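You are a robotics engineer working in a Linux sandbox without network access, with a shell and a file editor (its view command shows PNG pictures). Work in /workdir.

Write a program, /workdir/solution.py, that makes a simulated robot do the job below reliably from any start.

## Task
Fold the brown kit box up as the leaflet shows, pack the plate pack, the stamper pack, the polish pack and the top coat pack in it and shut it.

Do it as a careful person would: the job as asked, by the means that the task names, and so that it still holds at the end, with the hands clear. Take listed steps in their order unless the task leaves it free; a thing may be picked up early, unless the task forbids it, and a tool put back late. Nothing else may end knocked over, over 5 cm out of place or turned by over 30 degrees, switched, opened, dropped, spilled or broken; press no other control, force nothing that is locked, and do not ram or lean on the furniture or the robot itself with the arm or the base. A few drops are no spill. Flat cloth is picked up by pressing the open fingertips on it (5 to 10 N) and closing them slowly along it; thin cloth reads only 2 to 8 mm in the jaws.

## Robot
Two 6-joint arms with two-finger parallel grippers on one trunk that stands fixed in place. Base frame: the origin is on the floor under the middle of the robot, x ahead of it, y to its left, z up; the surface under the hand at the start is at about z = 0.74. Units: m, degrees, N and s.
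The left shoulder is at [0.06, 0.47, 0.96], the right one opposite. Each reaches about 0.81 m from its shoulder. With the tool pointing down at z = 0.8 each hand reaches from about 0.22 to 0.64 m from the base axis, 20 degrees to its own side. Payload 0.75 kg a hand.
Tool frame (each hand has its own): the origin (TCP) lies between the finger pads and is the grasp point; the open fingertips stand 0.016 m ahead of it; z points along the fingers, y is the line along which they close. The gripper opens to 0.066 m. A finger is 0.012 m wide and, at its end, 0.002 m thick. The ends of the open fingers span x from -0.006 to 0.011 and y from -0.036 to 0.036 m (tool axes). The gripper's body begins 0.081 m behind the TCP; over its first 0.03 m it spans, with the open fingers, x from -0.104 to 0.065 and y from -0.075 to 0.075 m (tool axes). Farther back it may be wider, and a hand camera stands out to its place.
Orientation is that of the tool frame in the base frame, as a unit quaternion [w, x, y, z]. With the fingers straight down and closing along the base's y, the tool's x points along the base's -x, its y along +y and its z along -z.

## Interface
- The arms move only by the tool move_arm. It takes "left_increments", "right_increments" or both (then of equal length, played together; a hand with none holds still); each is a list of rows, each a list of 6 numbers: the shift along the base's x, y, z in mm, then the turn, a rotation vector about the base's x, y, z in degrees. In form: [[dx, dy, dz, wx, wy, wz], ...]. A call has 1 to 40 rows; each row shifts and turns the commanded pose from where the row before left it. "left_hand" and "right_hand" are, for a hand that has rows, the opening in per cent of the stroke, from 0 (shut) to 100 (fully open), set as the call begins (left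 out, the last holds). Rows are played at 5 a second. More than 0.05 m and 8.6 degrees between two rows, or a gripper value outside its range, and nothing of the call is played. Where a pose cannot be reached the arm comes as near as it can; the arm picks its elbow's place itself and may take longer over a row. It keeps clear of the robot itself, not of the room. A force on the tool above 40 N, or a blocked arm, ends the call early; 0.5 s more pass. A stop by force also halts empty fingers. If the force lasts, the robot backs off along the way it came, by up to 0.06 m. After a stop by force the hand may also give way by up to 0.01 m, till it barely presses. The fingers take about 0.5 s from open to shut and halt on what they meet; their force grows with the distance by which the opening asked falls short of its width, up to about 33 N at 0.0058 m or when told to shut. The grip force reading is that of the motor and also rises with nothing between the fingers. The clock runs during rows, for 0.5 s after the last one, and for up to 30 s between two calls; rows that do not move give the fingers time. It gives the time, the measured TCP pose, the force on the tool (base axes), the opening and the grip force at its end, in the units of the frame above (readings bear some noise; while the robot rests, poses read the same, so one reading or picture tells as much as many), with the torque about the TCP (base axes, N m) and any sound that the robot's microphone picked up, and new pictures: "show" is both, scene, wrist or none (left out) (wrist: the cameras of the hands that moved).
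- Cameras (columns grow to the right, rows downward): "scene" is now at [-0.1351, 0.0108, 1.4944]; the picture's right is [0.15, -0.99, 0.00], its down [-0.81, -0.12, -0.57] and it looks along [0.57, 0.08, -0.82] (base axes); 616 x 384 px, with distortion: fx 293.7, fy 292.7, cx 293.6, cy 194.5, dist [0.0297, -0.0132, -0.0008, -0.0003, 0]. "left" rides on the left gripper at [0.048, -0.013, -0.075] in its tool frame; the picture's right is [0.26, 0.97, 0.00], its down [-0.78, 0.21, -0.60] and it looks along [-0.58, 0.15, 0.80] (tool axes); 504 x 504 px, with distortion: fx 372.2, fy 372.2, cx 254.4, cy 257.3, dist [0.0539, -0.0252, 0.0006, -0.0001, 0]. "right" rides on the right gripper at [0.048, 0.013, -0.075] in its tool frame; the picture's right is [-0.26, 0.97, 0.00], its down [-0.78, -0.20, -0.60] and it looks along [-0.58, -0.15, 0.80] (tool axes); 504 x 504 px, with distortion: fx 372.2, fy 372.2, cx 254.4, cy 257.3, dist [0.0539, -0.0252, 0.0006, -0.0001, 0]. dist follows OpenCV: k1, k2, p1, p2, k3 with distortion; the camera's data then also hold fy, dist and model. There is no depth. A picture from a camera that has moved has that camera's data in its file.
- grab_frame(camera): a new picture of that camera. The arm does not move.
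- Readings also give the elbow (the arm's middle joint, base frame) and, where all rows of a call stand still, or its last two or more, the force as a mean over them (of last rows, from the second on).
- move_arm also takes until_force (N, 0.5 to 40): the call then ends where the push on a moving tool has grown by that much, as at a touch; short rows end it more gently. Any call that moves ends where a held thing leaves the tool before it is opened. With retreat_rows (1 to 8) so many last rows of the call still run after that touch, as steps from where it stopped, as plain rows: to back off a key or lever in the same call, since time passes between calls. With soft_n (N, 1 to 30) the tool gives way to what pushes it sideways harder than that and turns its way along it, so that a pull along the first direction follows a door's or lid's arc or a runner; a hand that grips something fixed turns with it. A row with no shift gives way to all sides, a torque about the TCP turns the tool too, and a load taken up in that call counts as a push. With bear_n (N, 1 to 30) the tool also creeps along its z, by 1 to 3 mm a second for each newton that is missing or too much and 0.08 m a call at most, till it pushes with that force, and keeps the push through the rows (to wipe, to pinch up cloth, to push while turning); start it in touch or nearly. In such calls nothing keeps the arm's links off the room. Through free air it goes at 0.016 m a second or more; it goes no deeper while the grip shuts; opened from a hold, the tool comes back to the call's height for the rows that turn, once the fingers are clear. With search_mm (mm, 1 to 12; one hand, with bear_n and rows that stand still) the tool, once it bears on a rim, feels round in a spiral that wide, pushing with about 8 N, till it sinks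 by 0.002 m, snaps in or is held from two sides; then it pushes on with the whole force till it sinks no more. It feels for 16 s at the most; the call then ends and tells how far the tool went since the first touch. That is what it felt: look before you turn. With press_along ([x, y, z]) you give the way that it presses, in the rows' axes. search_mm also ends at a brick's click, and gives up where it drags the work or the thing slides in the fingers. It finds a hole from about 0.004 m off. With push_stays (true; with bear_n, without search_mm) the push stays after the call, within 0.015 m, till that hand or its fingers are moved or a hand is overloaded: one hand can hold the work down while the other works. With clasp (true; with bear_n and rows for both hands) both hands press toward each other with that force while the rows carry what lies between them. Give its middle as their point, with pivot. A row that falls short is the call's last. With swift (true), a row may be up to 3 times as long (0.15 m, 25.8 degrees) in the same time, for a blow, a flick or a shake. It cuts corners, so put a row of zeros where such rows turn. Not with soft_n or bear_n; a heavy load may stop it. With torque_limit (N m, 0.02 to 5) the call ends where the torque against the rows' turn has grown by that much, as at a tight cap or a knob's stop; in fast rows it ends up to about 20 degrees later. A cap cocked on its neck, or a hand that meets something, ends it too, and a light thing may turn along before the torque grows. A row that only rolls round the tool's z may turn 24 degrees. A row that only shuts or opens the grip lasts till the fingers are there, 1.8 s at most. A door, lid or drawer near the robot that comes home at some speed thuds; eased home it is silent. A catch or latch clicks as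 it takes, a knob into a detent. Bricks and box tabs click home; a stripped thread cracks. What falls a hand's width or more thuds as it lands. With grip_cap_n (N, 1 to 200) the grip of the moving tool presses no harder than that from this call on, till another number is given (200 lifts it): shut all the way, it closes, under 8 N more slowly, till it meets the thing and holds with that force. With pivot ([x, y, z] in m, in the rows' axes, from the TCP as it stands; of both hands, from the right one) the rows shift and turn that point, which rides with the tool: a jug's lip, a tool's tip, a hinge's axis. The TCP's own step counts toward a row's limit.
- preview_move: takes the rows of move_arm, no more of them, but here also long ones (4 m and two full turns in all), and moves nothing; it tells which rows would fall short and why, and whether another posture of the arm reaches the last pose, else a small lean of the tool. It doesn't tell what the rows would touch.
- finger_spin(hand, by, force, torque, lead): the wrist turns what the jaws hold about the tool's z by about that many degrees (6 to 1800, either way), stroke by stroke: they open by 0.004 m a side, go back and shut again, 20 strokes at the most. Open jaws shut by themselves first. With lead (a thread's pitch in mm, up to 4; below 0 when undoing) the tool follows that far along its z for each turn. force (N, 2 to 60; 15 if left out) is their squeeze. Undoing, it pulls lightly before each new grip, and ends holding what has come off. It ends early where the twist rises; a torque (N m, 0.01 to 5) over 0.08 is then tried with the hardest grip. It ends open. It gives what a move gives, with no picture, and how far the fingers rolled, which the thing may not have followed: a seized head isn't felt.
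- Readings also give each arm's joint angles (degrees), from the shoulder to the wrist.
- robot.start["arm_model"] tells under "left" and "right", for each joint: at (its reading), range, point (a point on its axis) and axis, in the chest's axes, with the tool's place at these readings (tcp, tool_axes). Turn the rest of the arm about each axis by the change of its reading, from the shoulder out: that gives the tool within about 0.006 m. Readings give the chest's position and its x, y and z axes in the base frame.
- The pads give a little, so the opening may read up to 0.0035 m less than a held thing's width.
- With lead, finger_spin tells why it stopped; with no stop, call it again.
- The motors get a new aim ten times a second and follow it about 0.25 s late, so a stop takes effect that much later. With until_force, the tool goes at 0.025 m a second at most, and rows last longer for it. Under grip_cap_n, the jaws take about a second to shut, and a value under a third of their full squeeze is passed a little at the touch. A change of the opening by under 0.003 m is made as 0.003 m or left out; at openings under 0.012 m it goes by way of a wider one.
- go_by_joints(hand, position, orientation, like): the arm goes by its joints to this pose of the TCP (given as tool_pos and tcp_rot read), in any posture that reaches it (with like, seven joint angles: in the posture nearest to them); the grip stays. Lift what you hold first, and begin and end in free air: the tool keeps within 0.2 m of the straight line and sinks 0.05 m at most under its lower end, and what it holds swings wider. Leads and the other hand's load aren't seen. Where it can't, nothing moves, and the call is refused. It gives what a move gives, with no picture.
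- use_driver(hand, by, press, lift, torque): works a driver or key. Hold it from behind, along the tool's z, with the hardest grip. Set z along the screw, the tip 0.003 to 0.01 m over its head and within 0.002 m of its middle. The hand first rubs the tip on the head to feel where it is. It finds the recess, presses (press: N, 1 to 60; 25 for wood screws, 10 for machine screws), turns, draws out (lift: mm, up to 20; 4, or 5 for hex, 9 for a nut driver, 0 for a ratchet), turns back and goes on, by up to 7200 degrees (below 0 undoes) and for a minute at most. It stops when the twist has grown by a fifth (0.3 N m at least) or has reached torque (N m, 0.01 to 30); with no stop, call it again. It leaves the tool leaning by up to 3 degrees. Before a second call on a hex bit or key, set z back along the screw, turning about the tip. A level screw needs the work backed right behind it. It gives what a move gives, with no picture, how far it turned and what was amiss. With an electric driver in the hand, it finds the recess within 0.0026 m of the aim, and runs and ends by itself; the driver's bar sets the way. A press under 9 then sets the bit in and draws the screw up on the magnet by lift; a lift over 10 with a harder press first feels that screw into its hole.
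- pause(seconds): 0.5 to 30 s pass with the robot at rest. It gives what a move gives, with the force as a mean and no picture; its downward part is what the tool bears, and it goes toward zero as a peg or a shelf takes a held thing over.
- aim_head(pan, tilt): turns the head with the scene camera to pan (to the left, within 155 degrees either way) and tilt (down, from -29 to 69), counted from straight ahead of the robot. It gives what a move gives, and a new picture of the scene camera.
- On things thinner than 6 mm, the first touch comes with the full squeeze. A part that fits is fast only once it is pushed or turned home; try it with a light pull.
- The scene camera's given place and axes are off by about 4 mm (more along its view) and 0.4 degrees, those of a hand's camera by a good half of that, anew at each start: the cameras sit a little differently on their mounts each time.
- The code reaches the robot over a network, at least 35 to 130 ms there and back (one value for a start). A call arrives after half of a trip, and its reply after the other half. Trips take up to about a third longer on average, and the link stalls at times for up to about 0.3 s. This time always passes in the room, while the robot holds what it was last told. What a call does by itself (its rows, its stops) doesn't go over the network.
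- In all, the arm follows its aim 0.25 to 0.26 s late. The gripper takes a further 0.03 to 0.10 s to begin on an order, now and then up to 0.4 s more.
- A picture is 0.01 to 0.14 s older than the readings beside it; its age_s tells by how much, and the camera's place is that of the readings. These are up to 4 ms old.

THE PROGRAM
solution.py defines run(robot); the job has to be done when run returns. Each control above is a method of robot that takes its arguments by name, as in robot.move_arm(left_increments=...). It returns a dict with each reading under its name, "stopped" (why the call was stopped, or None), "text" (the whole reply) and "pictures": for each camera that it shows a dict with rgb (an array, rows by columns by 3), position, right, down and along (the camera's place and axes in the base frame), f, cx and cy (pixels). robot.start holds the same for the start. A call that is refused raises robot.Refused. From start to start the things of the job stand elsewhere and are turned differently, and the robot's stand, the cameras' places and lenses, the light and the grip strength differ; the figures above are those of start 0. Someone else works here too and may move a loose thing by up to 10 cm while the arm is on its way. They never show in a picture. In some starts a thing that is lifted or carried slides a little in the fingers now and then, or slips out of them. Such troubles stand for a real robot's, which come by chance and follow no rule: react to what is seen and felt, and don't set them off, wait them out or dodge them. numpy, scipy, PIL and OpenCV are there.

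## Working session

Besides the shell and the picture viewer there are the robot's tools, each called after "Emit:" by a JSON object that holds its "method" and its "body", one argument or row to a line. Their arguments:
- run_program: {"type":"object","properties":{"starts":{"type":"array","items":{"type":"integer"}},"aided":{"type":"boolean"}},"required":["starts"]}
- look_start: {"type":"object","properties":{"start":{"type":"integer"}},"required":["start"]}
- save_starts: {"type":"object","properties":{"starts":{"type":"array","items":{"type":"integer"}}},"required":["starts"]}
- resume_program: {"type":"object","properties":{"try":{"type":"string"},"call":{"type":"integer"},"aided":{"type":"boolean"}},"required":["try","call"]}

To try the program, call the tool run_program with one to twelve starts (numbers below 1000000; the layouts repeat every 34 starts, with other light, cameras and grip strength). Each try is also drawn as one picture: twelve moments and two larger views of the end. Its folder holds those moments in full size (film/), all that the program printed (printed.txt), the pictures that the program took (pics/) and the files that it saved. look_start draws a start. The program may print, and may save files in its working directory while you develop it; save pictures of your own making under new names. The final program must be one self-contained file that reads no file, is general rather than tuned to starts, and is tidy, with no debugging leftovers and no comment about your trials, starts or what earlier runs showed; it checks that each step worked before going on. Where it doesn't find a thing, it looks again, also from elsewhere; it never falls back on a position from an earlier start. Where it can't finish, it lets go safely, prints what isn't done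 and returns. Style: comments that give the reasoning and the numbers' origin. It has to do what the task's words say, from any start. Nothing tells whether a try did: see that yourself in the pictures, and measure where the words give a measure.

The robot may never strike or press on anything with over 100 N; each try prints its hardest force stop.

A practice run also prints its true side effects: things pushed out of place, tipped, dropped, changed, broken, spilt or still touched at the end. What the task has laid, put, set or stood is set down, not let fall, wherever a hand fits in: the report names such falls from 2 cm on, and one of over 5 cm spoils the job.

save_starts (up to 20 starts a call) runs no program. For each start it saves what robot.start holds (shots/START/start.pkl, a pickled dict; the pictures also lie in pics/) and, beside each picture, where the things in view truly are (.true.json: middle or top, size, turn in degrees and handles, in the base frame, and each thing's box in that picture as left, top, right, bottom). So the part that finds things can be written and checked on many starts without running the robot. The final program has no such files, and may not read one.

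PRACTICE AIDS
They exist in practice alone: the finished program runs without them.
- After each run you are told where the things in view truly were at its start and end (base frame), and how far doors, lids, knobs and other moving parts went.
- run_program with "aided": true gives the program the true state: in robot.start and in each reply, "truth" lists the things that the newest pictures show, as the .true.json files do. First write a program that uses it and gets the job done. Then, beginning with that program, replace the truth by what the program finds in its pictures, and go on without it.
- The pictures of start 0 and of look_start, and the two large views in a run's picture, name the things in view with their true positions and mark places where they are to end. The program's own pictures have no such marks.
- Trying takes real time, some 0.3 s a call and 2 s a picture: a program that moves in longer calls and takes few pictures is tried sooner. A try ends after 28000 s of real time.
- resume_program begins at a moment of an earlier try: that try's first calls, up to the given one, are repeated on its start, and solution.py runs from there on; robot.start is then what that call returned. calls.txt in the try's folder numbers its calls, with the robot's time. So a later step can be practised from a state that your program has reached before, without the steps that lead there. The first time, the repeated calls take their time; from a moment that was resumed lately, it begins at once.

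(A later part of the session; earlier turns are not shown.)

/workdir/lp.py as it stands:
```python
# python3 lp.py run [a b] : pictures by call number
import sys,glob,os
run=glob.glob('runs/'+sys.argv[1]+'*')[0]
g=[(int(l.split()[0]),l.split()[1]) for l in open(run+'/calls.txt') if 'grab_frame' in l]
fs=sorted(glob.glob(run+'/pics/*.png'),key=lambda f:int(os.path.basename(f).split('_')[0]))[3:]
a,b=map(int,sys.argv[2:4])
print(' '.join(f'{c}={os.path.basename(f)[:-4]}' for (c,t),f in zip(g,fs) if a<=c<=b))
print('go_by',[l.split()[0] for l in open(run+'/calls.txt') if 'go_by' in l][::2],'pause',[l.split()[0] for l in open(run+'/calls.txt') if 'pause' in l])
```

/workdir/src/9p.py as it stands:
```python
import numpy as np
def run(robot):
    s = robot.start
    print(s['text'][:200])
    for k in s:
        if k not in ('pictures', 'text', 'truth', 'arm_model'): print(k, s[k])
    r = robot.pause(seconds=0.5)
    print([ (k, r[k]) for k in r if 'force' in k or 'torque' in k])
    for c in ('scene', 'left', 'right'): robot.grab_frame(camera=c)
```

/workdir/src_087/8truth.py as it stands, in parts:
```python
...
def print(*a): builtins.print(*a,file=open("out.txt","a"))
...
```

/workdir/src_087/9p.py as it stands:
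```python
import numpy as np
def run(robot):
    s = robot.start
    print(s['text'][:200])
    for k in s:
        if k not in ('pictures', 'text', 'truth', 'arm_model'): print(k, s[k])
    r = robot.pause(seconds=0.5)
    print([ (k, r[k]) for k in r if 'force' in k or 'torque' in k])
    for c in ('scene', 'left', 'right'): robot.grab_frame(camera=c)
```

View /workdir/v/a.png

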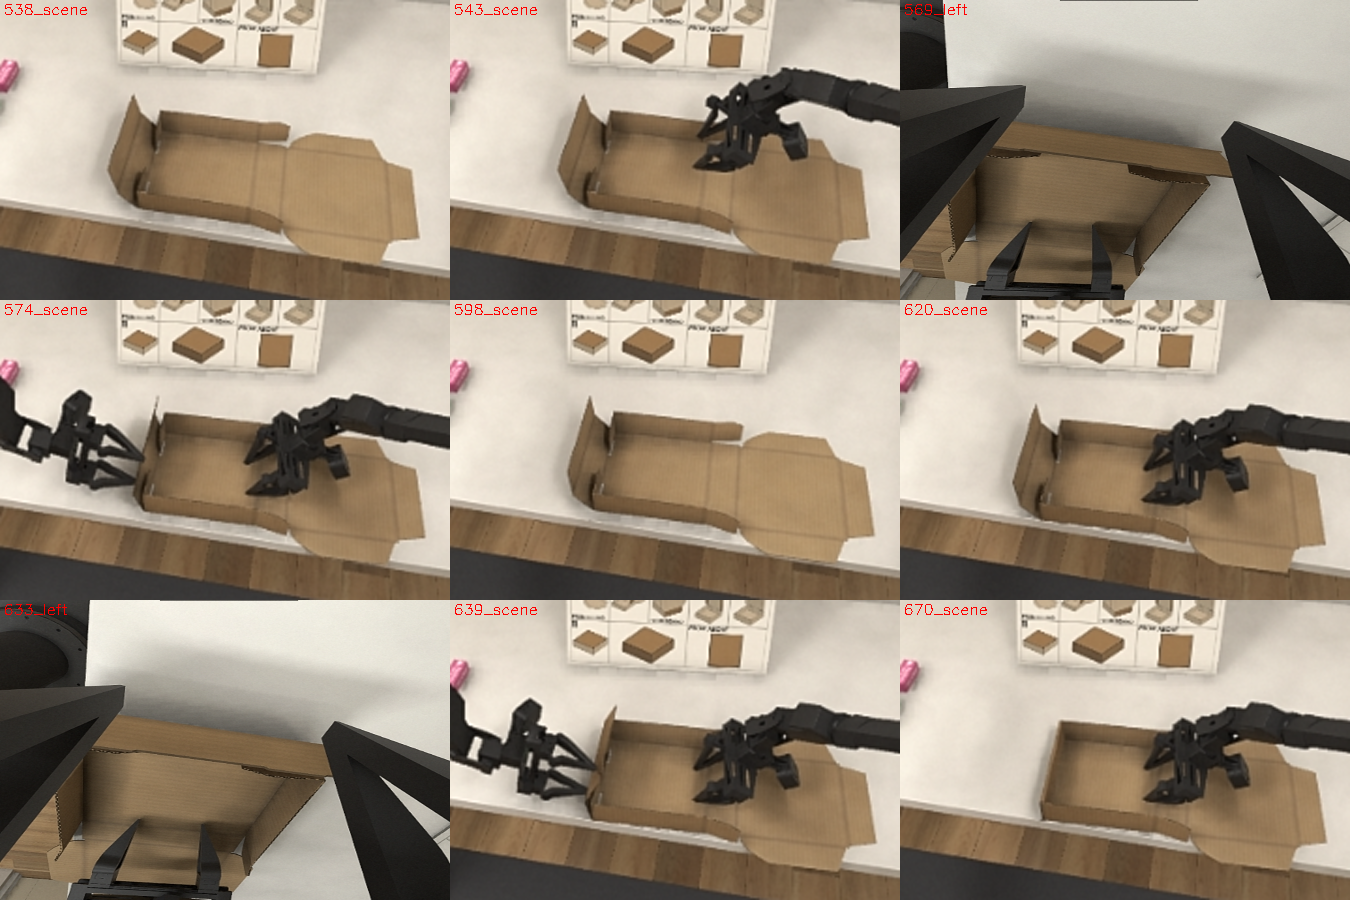

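```bash
cd /workdir; sed -n 590,625p runs/089_start257/calls.txt | awk '{if(p)printf "%s:%.1f%s ",$1,$2-p,($4=="move_arm"?"":substr($4,1,2)); p=$2}'; echo; python3 lp.py 089_start257 560 660;  python3 lp.py 089_start252 1180 1240; python3 - <<'EOF'
import cv2,numpy as np
r='runs/089_start257/pics/'
ims=[]
for n in ('1220_scene','1273_scene','1276_scene','1289_scene','1324_scene','1327_scene','1340_scene','1367_scene','1370_scene'):
    im=cv2.imread(r+n+'.png')
    if 'scene' in n: im=im[100:280,200:470]
    im=cv2.resize(im,(450,300),interpolation=cv2.INTER_CUBIC); cv2.putText(im,n,(3,14),0,.5,(0,0,255)); ims.append(im)
cv2.imwrite('v/a.png',np.vstack([np.hstack(ims[i:i+3]) for i in (0,3,6)]))
EOF
```

```text
591:1.2 592:1.5 593:1.6 594:2.6 595:1.4 596:7.6 597:9.6pa 598:3.0 599:2.6 600:2.8 601:1.6 602:0.9 603:1.2 604:3.4 605:1.2 606:2.6 607:1.4 608:7.6 609:9.6pa 610:2.3 611:0.8go 612:0.8go 613:1.0 614:1.6 615:2.6 616:2.8 617:1.6 618:0.9 619:1.2 620:1.0 621:1.4 622:3.8 623:5.0 624:1.2 625:0.1gr 
564=601_scene 566=603_scene 589=626_right 625=664_scene 627=666_scene 638=677_scene 648=687_scene 650=689_scene
go_by ['611'] pause ['288', '374', '420', '434', '482', '597', '609', '726', '801', '886', '931', '1222', '1346', '1351']
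1183=1228_right 1184=1229_right 1197=1242_scene 1206=1251_scene 1222=1267_scene 1227=1272_scene 1231=1276_scene
go_by ['485', '487', '548', '1213'] pause ['275', '350', '406', '419', '466', '701', '714', '938', '1019', '1056', '1144', '1178', '1276', '1540', '1571', '1576']
```

View /workdir/v/a.png

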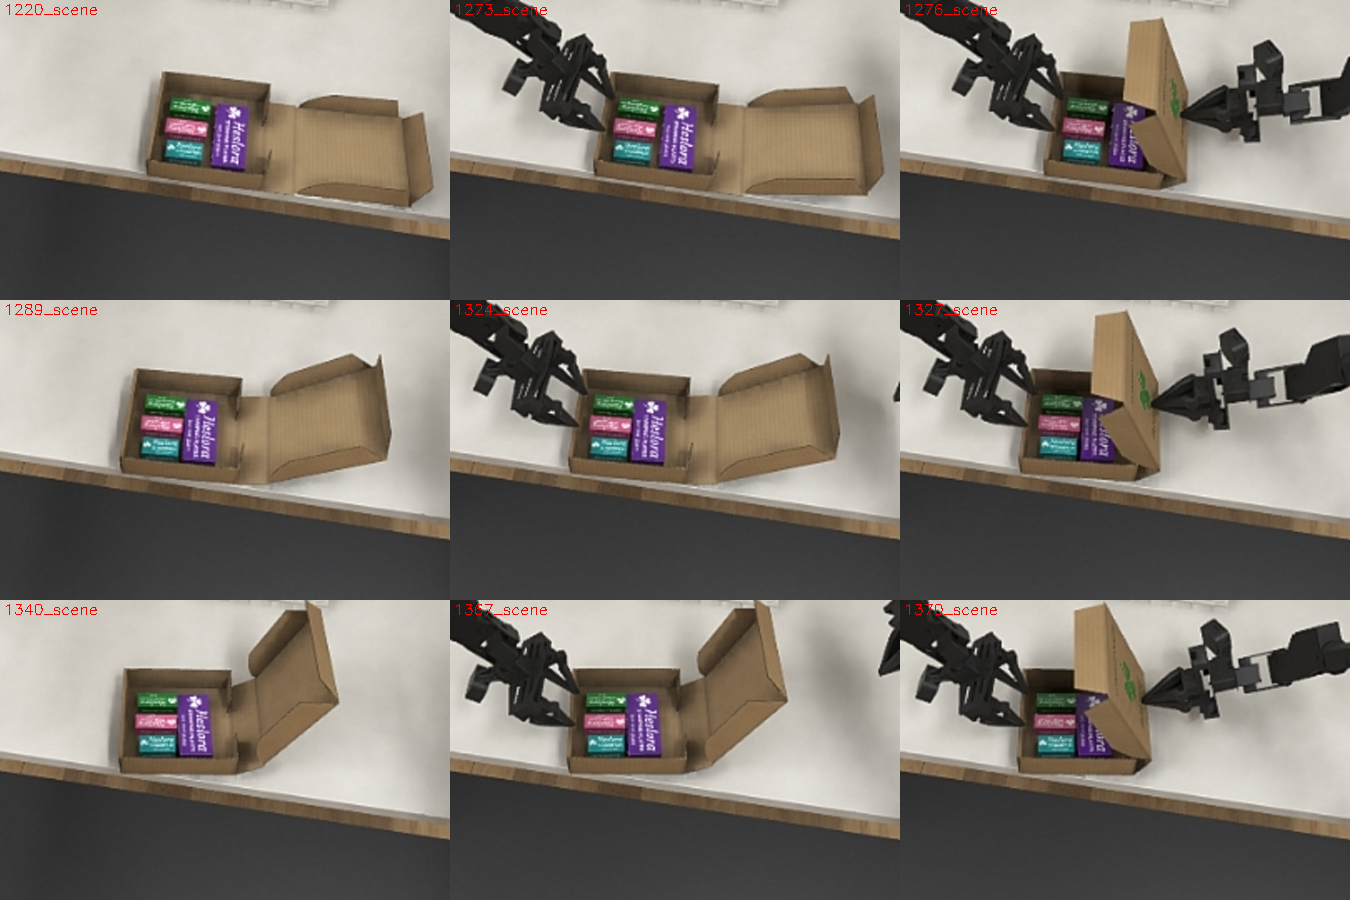

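```bash
cd /workdir; cat > solution.py <<'EOF'
def run(robot):
    s = robot.start
    for h in ('left', 'right'):
        print(h, s[h + '_tool_pos'], s[h + '_joint angles'], s[h + '_contact_force'], s[h + '_finger_gap'], s[h + '_finger_force'])
    print(s['stopped'])
    seen = {}
    for c in ('scene', 'left', 'right'):
        for t in robot.grab_frame(camera=c).get('truth', []):
            seen[t['name']] = t
    print('; '.join('%s %s' % (n.replace('brown kit box ', ''), t.get('now', (t['centre'], t['yaw'], t['tilt']))) for n, t in seen.items() if 'box' in n))
EOF
```

```text
(no output)
```

Emit:
{"method": "resume_program", "body": {
  "try": "089_start252",
  "call": 484,
  "aided": true
}}

```text
start 252: the program crashed; ended at 662 s after 3 calls; force stops 0; side effects: kit box is still touched; kit box front is still touched; kit box roll is still touched; kit box inner is still touched; picture: runs/090_start252/film.png
truly, at the start (base frame, m): brown kit box middle [0.462, 0.004, 0.741], turned 165.0 degrees; plate pack middle [0.538, -0.447, 0.749], turned 25.0 degrees; brown kit box inside top [0.462, 0.003, 0.742], turned 165.0 degrees; stamper pack middle [0.681, -0.359, 0.753], turned 118.0 degrees; polish pack middle [0.456, 0.306, 0.753], turned -178.0 degrees; top coat pack middle [0.439, 0.413, 0.753], turned 157.0 degrees; brown kit box right back ear middle [0.318, -0.08, 0.741], turned to 0.0 degrees (shut 90.0, open 0.0); brown kit box right lid wing middle [0.294, -0.2, 0.741], turned to 0.0 degrees (shut 90.0, open 0.0); brown kit box right front ear middle [0.382, 0.152, 0.741], turned to -0.0 degrees (shut 90.0, open 0.0); brown kit box right side middle [0.349, 0.035, 0.741], turned to 0.0 degrees (shut 90.0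, open 0.0); brown kit box back wall middle [0.43, -0.112, 0.741], turned to -0.0 degrees (shut 90.0, open 0.0); brown kit box lid middle [0.399, -0.225, 0.741], turned to 0.0 degrees (shut 90.0, open 0.0); brown kit box front wall middle [0.494, 0.121, 0.741], turned to -0.0 degrees (shut 90.0, open 0.0); brown kit box wall top middle [0.502, 0.148, 0.741], turned to -0.0 degrees (shut 90.0, open 0.0); brown kit box inner wall middle [0.509, 0.175, 0.741], turned to -0.0 degrees (shut 90.0, open 0.0); brown kit box lid flap middle [0.369, -0.334, 0.741], turned to 0.0 degrees (shut 90.0, open 0.0)
truly, at the end (base frame, m): brown kit box middle [0.425, 0.097, 0.741], turned -179.0 degrees; plate pack middle [0.525, -0.544, 0.749], turned -1.0 degrees; brown kit box inside top [0.425, 0.096, 0.742], turned -179.0 degrees; stamper pack middle [0.383, -0.543, 0.753], turned 180.0 degrees; polish pack middle [0.488, 0.537, 0.753], turned 180.0 degrees; brown kit box back wall middle [0.427, -0.024, 0.741], turned to 0.2 degrees (shut 90.0, open 0.0); brown kit box right front ear middle [0.362, 0.188, 0.767], turned to 90.0 degrees (shut 90.0, open 0.0); brown kit box inner wall middle [0.424, 0.18, 0.821], turned to -2.4 degrees (shut 90.0, open 0.0); brown kit box wall top middle [0.424, 0.19, 0.795], turned to 22.5 degrees (shut 90.0, open 0.0); brown kit box front wall middle [0.424, 0.191, 0.767], turned to 90.5 degrees (shut 90.0, open 0.0); brown kit box right back ear middle [0.33, -0.024, 0.767], turned to -12.4 degrees (shut 90.0, open 0.0); brown kit box left back ear middle [0.526, -0.021, 0.766], turned to -11.5 degrees (shut 90.0, open 0.0); brown kit box right side middle [0.334, 0.096, 0.767], turned to 89.1 degrees (shut 90.0, open 0.0); brown kit box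 left front ear middle [0.488, 0.189, 0.769], turned to 92.5 degrees (shut 90.0, open 0.0); brown kit box left side middle [0.518, 0.099, 0.767], turned to 85.1 degrees (shut 90.0, open 0.0); brown kit box lid middle [0.429, -0.141, 0.741], turned to -0.2 degrees (shut 90.0, open 0.0)
truly, parts that move: brown kit box right back ear turns from 90 (shut) to 0 (open) degrees: 0 at the start, -27.7 to 0 on the way, -12.4 at the end; brown kit box right lid wing turns from 90 (shut) to 0 (open) degrees: 0 at the start, 0 to 0.1 on the way, 0.1 at the end; brown kit box right front ear turns from 90 (shut) to 0 (open) degrees: -0 at the start, -27.7 to 149.6 on the way, 90 at the end; brown kit box right side turns from 90 (shut) to 0 (open) degrees: 0 at the start, -11.4 to 150.1 on the way, 89.1 at the end; brown kit box back wall turns from 90 (shut) to 0 (open) degrees: -0 at the start, -0 to 0.8 on the way, 0.2 at the end; brown kit box lid turns from 90 (shut) to 0 (open) degrees: 0 at the start, -0.2 to 0 on the way, -0.2 at the end; brown kit box front wall turns from 90 (shut) to 0 (open) degrees: -0 at the start, -0 to 90.6 on the way, 90.5 at the end; brown kit box wall top turns from 90 (shut) to 0 (open) degrees: -0 at the start, -0 to 80.5 on the way, 22.5 at the end
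left [0.3613, 0.1826, 0.8207] [25.5, 23.0, 0.0, 124.9, 81.8, 40.9, -46.8] [-0.1, 0.7, 2.4] 0.0515 2.1
right [0.4228, 0.0008, 0.7547] [44.2, 51.9, 0.0, 74.6, 43.8, 37.8, 95.6] [3.2, 2.3, 0.6] 0.066 0.1
stopped in row 3 (left hand): the held thing left the tool; the commanded pose is now the measured one
Traceback (most recent call last):
  File "solution.py", line 10, in run
    print('; '.join('%s %s' % (n.replace('brown kit box ', ''), t.get('now', (t['centre'], t['yaw'], t['tilt']))) for n, t in seen.items() if 'box' in n))
          ~~~~~~~~~^^^^^^^^^^^^^^^^^^^^^^^^^^^^^^^^^^^^^^^^^^^^^^^^^^^^^^^^^^^^^^^^^^^^^^^^^^^^^^^^^^^^^^^^^^^^^^^^^^^^^^^^^^^^^^^^^^^^^^^^^^^^^^^^^^^^^^
  File "solution.py", line 10, in <genexpr>
    print('; '.join('%s %s' % (n.replace('brown kit box ', ''), t.get('now', (t['centre'], t['yaw'], t['tilt']))) for n, t in seen.items() if 'box' in n))
                                                                              ~^^^^^^^^^^
KeyError: 'centre'
```

Emit:
{"method": "resume_program", "body": {
  "try": "089_start257",
  "call": 609,
  "aided": true
}}

```text
start 257: the program crashed; ended at 862 s after 3 calls; force stops 0; side effects: kit box roll is still touched; kit box right back ear is still touched; picture: runs/091_start257/film.png
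truly, at the start (base frame, m): brown kit box middle [0.396, 0.059, 0.741], turned 168.0 degrees; plate pack middle [0.376, -0.338, 0.75], turned -138.0 degrees; brown kit box inside top [0.396, 0.058, 0.742], turned 168.0 degrees; stamper pack middle [0.498, -0.324, 0.753], turned -163.0 degrees; polish pack middle [0.574, 0.421, 0.753], turned -161.0 degrees; top coat pack middle [0.377, 0.325, 0.753], turned 77.0 degrees; brown kit box back wall middle [0.372, -0.059, 0.741], turned to -0.0 degrees (shut 90.0, open 0.0); brown kit box lid middle [0.349, -0.174, 0.741], turned to 0.0 degrees (shut 90.0, open 0.0); brown kit box right back ear middle [0.258, -0.035, 0.741], turned to 0.0 degrees (shut 90.0, open 0.0); brown kit box right lid wing middle [0.242, -0.156, 0.741], turned to 0.0 degrees (shut 90.0, open 0.0); brown kit box right front ear middle [0.306, 0.201, 0.741], turned to -0.0 degrees (shut 90.0, open 0.0); brown kit box wall top middle [0.426, 0.205, 0.741], turned to -0.0 degrees (shut 90.0, open 0.0); brown kit box left back ear middle [0.487, -0.082, 0.741], turned to 0.0 degrees (shut 90.0, open 0.0); brown kit box inner wall middle [0.432, 0.232, 0.741], turned to -0.0 degrees (shut 90.0, open 0.0); brown kit box front wall middle [0.421, 0.177, 0.741], turned to -0.0 degrees (shut 90.0, open 0.0); brown kit box left lid wing middle [0.454, -0.199, 0.741], turned to 0.0 degrees (shut 90.0, open 0.0)
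truly, at the end (base frame, m): brown kit box middle [0.385, 0.022, 0.744], turned -178.0 degrees; plate pack middle [0.341, -0.541, 0.749], turned -180.0 degrees; brown kit box inside top [0.385, 0.021, 0.745], turned -178.0 degrees; stamper pack middle [0.485, -0.537, 0.753], turned -179.0 degrees; polish pack middle [0.478, 0.54, 0.753], turned 180.0 degrees; top coat pack middle [0.335, 0.542, 0.753], turned -180.0 degrees; brown kit box wall top middle [0.382, 0.116, 0.793], turned to 96.8 degrees (shut 90.0, open 0.0); brown kit box right back ear middle [0.314, -0.051, 0.771], turned to 139.1 degrees (shut 90.0, open 0.0); brown kit box front wall middle [0.382, 0.117, 0.767], turned to 89.5 degrees (shut 90.0, open 0.0); brown kit box inner wall middle [0.382, 0.113, 0.767], turned to 83.2 degrees (shut 90.0, open 0.0); brown kit box right side middle [0.294, 0.02, 0.77], turned to 89.8 degrees (shut 90.0, open 0.0); brown kit box back wall middle [0.388, -0.099, 0.746], turned to -2.0 degrees (shut 90.0, open 0.0); brown kit box left side middle [0.476, 0.025, 0.77], turned to 89.9 degrees (shut 90.0, open 0.0); brown kit box lid middle [0.392, -0.216, 0.744], turned to -0.7 degrees (shut 90.0, open 0.0); brown kit box right lid wing middle [0.284, -0.223, 0.744], turned to 0.1 degrees (shut 90.0, open 0.0); brown kit box left lid wing middle [0.5, -0.216, 0.744], turned to 0.1 degrees (shut 90.0, open 0.0)
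truly, parts that move: brown kit box back wall turns from 90 (shut) to 0 (open) degrees: -0 at the start, -4 to 1.2 on the way, -2 at the end; brown kit box lid turns from 90 (shut) to 0 (open) degrees: 0 at the start, -2.3 to 0.1 on the way, -0.7 at the end; brown kit box right back ear turns from 90 (shut) to 0 (open) degrees: 0 at the start, -26.2 to 139.1 on the way, 139.1 at the end; brown kit box right lid wing turns from 90 (shut) to 0 (open) degrees: 0 at the start, 0 to 0.1 on the way, 0.1 at the end; brown kit box right front ear turns from 90 (shut) to 0 (open) degrees: -0 at the start, -26.3 to 148.2 on the way, 89.6 at the end; brown kit box wall top turns from 90 (shut) to 0 (open) degrees: -0 at the start, -0.1 to 102.6 on the way, 96.8 at the end; brown kit box left back ear turns from 90 (shut) to 0 (open) degrees: 0 at the start, -27.7 to 155 on the way, 92.3 at the end; brown kit box inner wall turns from 90 (shut) to 0 (open) degrees: -0 at the start, -0 to 106.3 on the way, 83.2 at the end
left [0.3823, 0.1172, 0.8037] [37.8, 30.8, 0.0, 103.0, 41.3, 38.0, 95.6] [-2.2, -3.3, 13.0] 0.066 0.1
right [0.3328, -0.0301, 0.7968] [54.7, 39.1, 0.0, 83.9, 12.1, 49.0, -24.0] [5.6, 9.8, -4.6] 0.0056 5.6
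None
Traceback (most recent call last):
  File "solution.py", line 10, in run
    print('; '.join('%s %s' % (n.replace('brown kit box ', ''), t.get('now', (t['centre'], t['yaw'], t['tilt']))) for n, t in seen.items() if 'box' in n))
          ~~~~~~~~~^^^^^^^^^^^^^^^^^^^^^^^^^^^^^^^^^^^^^^^^^^^^^^^^^^^^^^^^^^^^^^^^^^^^^^^^^^^^^^^^^^^^^^^^^^^^^^^^^^^^^^^^^^^^^^^^^^^^^^^^^^^^^^^^^^^^^^
  File "solution.py", line 10, in <genexpr>
    print('; '.join('%s %s' % (n.replace('brown kit box ', ''), t.get('now', (t['centre'], t['yaw'], t['tilt']))) for n, t in seen.items() if 'box' in n))
                                                                              ~^^^^^^^^^^
KeyError: 'centre'
```

```bash
cd /workdir; cp solution.py src/9p.py; cp old/final_089.py solution.py; ls -d runs/09*; ls runs/09*/pics
```

```text
runs/090_start252
runs/091_start257
runs/090_start252/pics:
535_scene.json
535_scene.png
536_left.json
536_left.png
537_right.json
537_right.png

runs/091_start257/pics:
664_scene.json
664_scene.png
665_left.json
665_left.png
666_right.json
666_right.png
```

```bash
cd /workdir && cmp solution.py old/final_089.py && echo same && python3 -m py_compile solution.py && wc solution.py && python3 lint.py | head -5; grep -n -i -E "open\(|pickle|truth|imwrite|\.save\(|np\.load|#D|debug|trial|start [0-9]" solution.py | head -20; ls
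```

```text
same
 1804 11908 93871 solution.py
unused globals ['run']
attrs never read set() methods never used {'__init__'}
long lines []
['    """Lays the model\'s outline on a picture by moving the camera, the box and its creases.', '# The packs: length, width and height in mm, and the hue of their print in degrees.', '    # Glare pales the print, so the limit follows the strongest colour nearby.', '        moving = carried_by(name)', '        keep = np.isinf(meets(self.box, view.place, rays, [other for other in PANELS if other not in moving]))', '            scores.append(seen[keep] @ np.isfinite(meets(self.box, view.place, rays[keep], moving)))', "                print('Trying again, since %s.' % trouble)", "            print('Stopped, since %s. Not done: %s.' % (trouble, ', '.join(name for _, name in steps[number:])))", "    print('The box is folded, packed and shut.')"]
668:        trial, shape = copy.copy(box), np.zeros((2 * half + 1,) * 2, np.float32)
669:        trial.yaw = yaw
671:            sight = trial.world(trial.on(name, np.c_[panel[3], np.zeros(len(panel[3]))])) - view.place
__pycache__
b.sh
dry.py
e.sh
ends.py
final.sh
fit1.py
geo.py
lib.py
lint.py
lp.py
mont.py
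mos.py
o.sh
old
ortho.py
p1.py
p2.py
p3.py
p4.py
p5.py
pics
poses.pkl
reg.py
reg2.py
reg3.py
runs
sh.py
shots
solution.py
src
src_083
src_087
start0
sub.py
t1.py
t10.py
t11.py
t12.py
t13.py
t14.py
t15.py
t16.py
t17.py
t18.py
t2.py
t20.py
t21.py
t22.py
t23.py
t24.py
t25.py
t26.py
t27.py
t28.py
t29.py
t3.py
t30.py
t31.py
t32.py
t33.py
t34.py
t35.py
t36.py
t37.py
t38.py
t39.py
t4.py
t5.py
t6.py
t7.py
t8.py
t9.py
top.py
top2.py
tr.py
v
```

```bash
cd /workdir && ls runs | tail -30; d=$(ls -d runs/*089* | head -1); echo $d; ls $d | head -30; for f in $(find runs -path '*089*' -name printed.txt | sort); do echo "== $f"; cut -c1-220 $f; done
```

```text
087_start231
087_start232
087_start233
087_start234
088_start235
088_start236
088_start237
088_start238
088_start239
088_start240
088_start241
088_start242
088_start243
088_start244
088_start245
088_start246
089_start247
089_start248
089_start249
089_start250
089_start251
089_start252
089_start253
089_start254
089_start255
089_start256
089_start257
089_start258
090_start252
091_start257
runs/089_start247
calls.txt
film
film.png
pics
printed.txt
solution.py
== runs/089_start247/printed.txt
The box is folded, packed and shut.
== runs/089_start248/printed.txt
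The box is folded, packed and shut.
== runs/089_start249/printed.txt
The box is folded, packed and shut.
== runs/089_start250/printed.txt
The box is folded, packed and shut.
== runs/089_start251/printed.txt
The box is folded, packed and shut.
== runs/089_start252/printed.txt
Trying again, since the inner wall does not go down.
Trying again, since the inner wall does not go down.
Trying again, since the arm fell short (out of reach).
The box is folded, packed and shut.
== runs/089_start253/printed.txt
The box is folded, packed and shut.
== runs/089_start254/printed.txt
The box is folded, packed and shut.
== runs/089_start255/printed.txt
The box is folded, packed and shut.
== runs/089_start256/printed.txt
The box is folded, packed and shut.
== runs/089_start257/printed.txt
Trying again, since the finger did not get behind the back wall.
Trying again, since the finger did not get behind the back wall.
The box is folded, packed and shut.
== runs/089_start258/printed.txt
The box is folded, packed and shut.
```

```bash
cd /workdir && for f in $(find runs -path '*089*' -name calls.txt | sort); do echo "== $f $(wc -l < $f) calls; $(tail -1 $f | cut -c1-60)"; grep -i -E "left the tool|slip|slid|thud|drop" $f | cut -c1-200 | head -8; done
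```

```text
== runs/089_start247/calls.txt 1282 calls; 1282 1756.8 s grab_frame
== runs/089_start248/calls.txt 1274 calls; 1274 1828.5 s grab_frame
== runs/089_start249/calls.txt 1298 calls; 1298 1810.3 s grab_frame
== runs/089_start250/calls.txt 1201 calls; 1201 1756.7 s grab_frame
== runs/089_start251/calls.txt 1197 calls; 1197 1640.3 s grab_frame
== runs/089_start252/calls.txt 1577 calls; 1577 2130.2 s grab_frame
== runs/089_start253/calls.txt 1263 calls; 1263 1765.7 s grab_frame
== runs/089_start254/calls.txt 1265 calls; 1265 1763.6 s grab_frame
== runs/089_start255/calls.txt 1260 calls; 1260 1805.3 s grab_frame
== runs/089_start256/calls.txt 1201 calls; 1201 1681.4 s grab_frame
== runs/089_start257/calls.txt 1352 calls; 1352 1901.1 s grab_frame
== runs/089_start258/calls.txt 1192 calls; 1192 1665.9 s grab_frame
```

```bash
cd /workdir && for d in runs/089_start*; do cmp $d/solution.py solution.py || echo "differs $d"; done; echo checked
```

```text
checked
```

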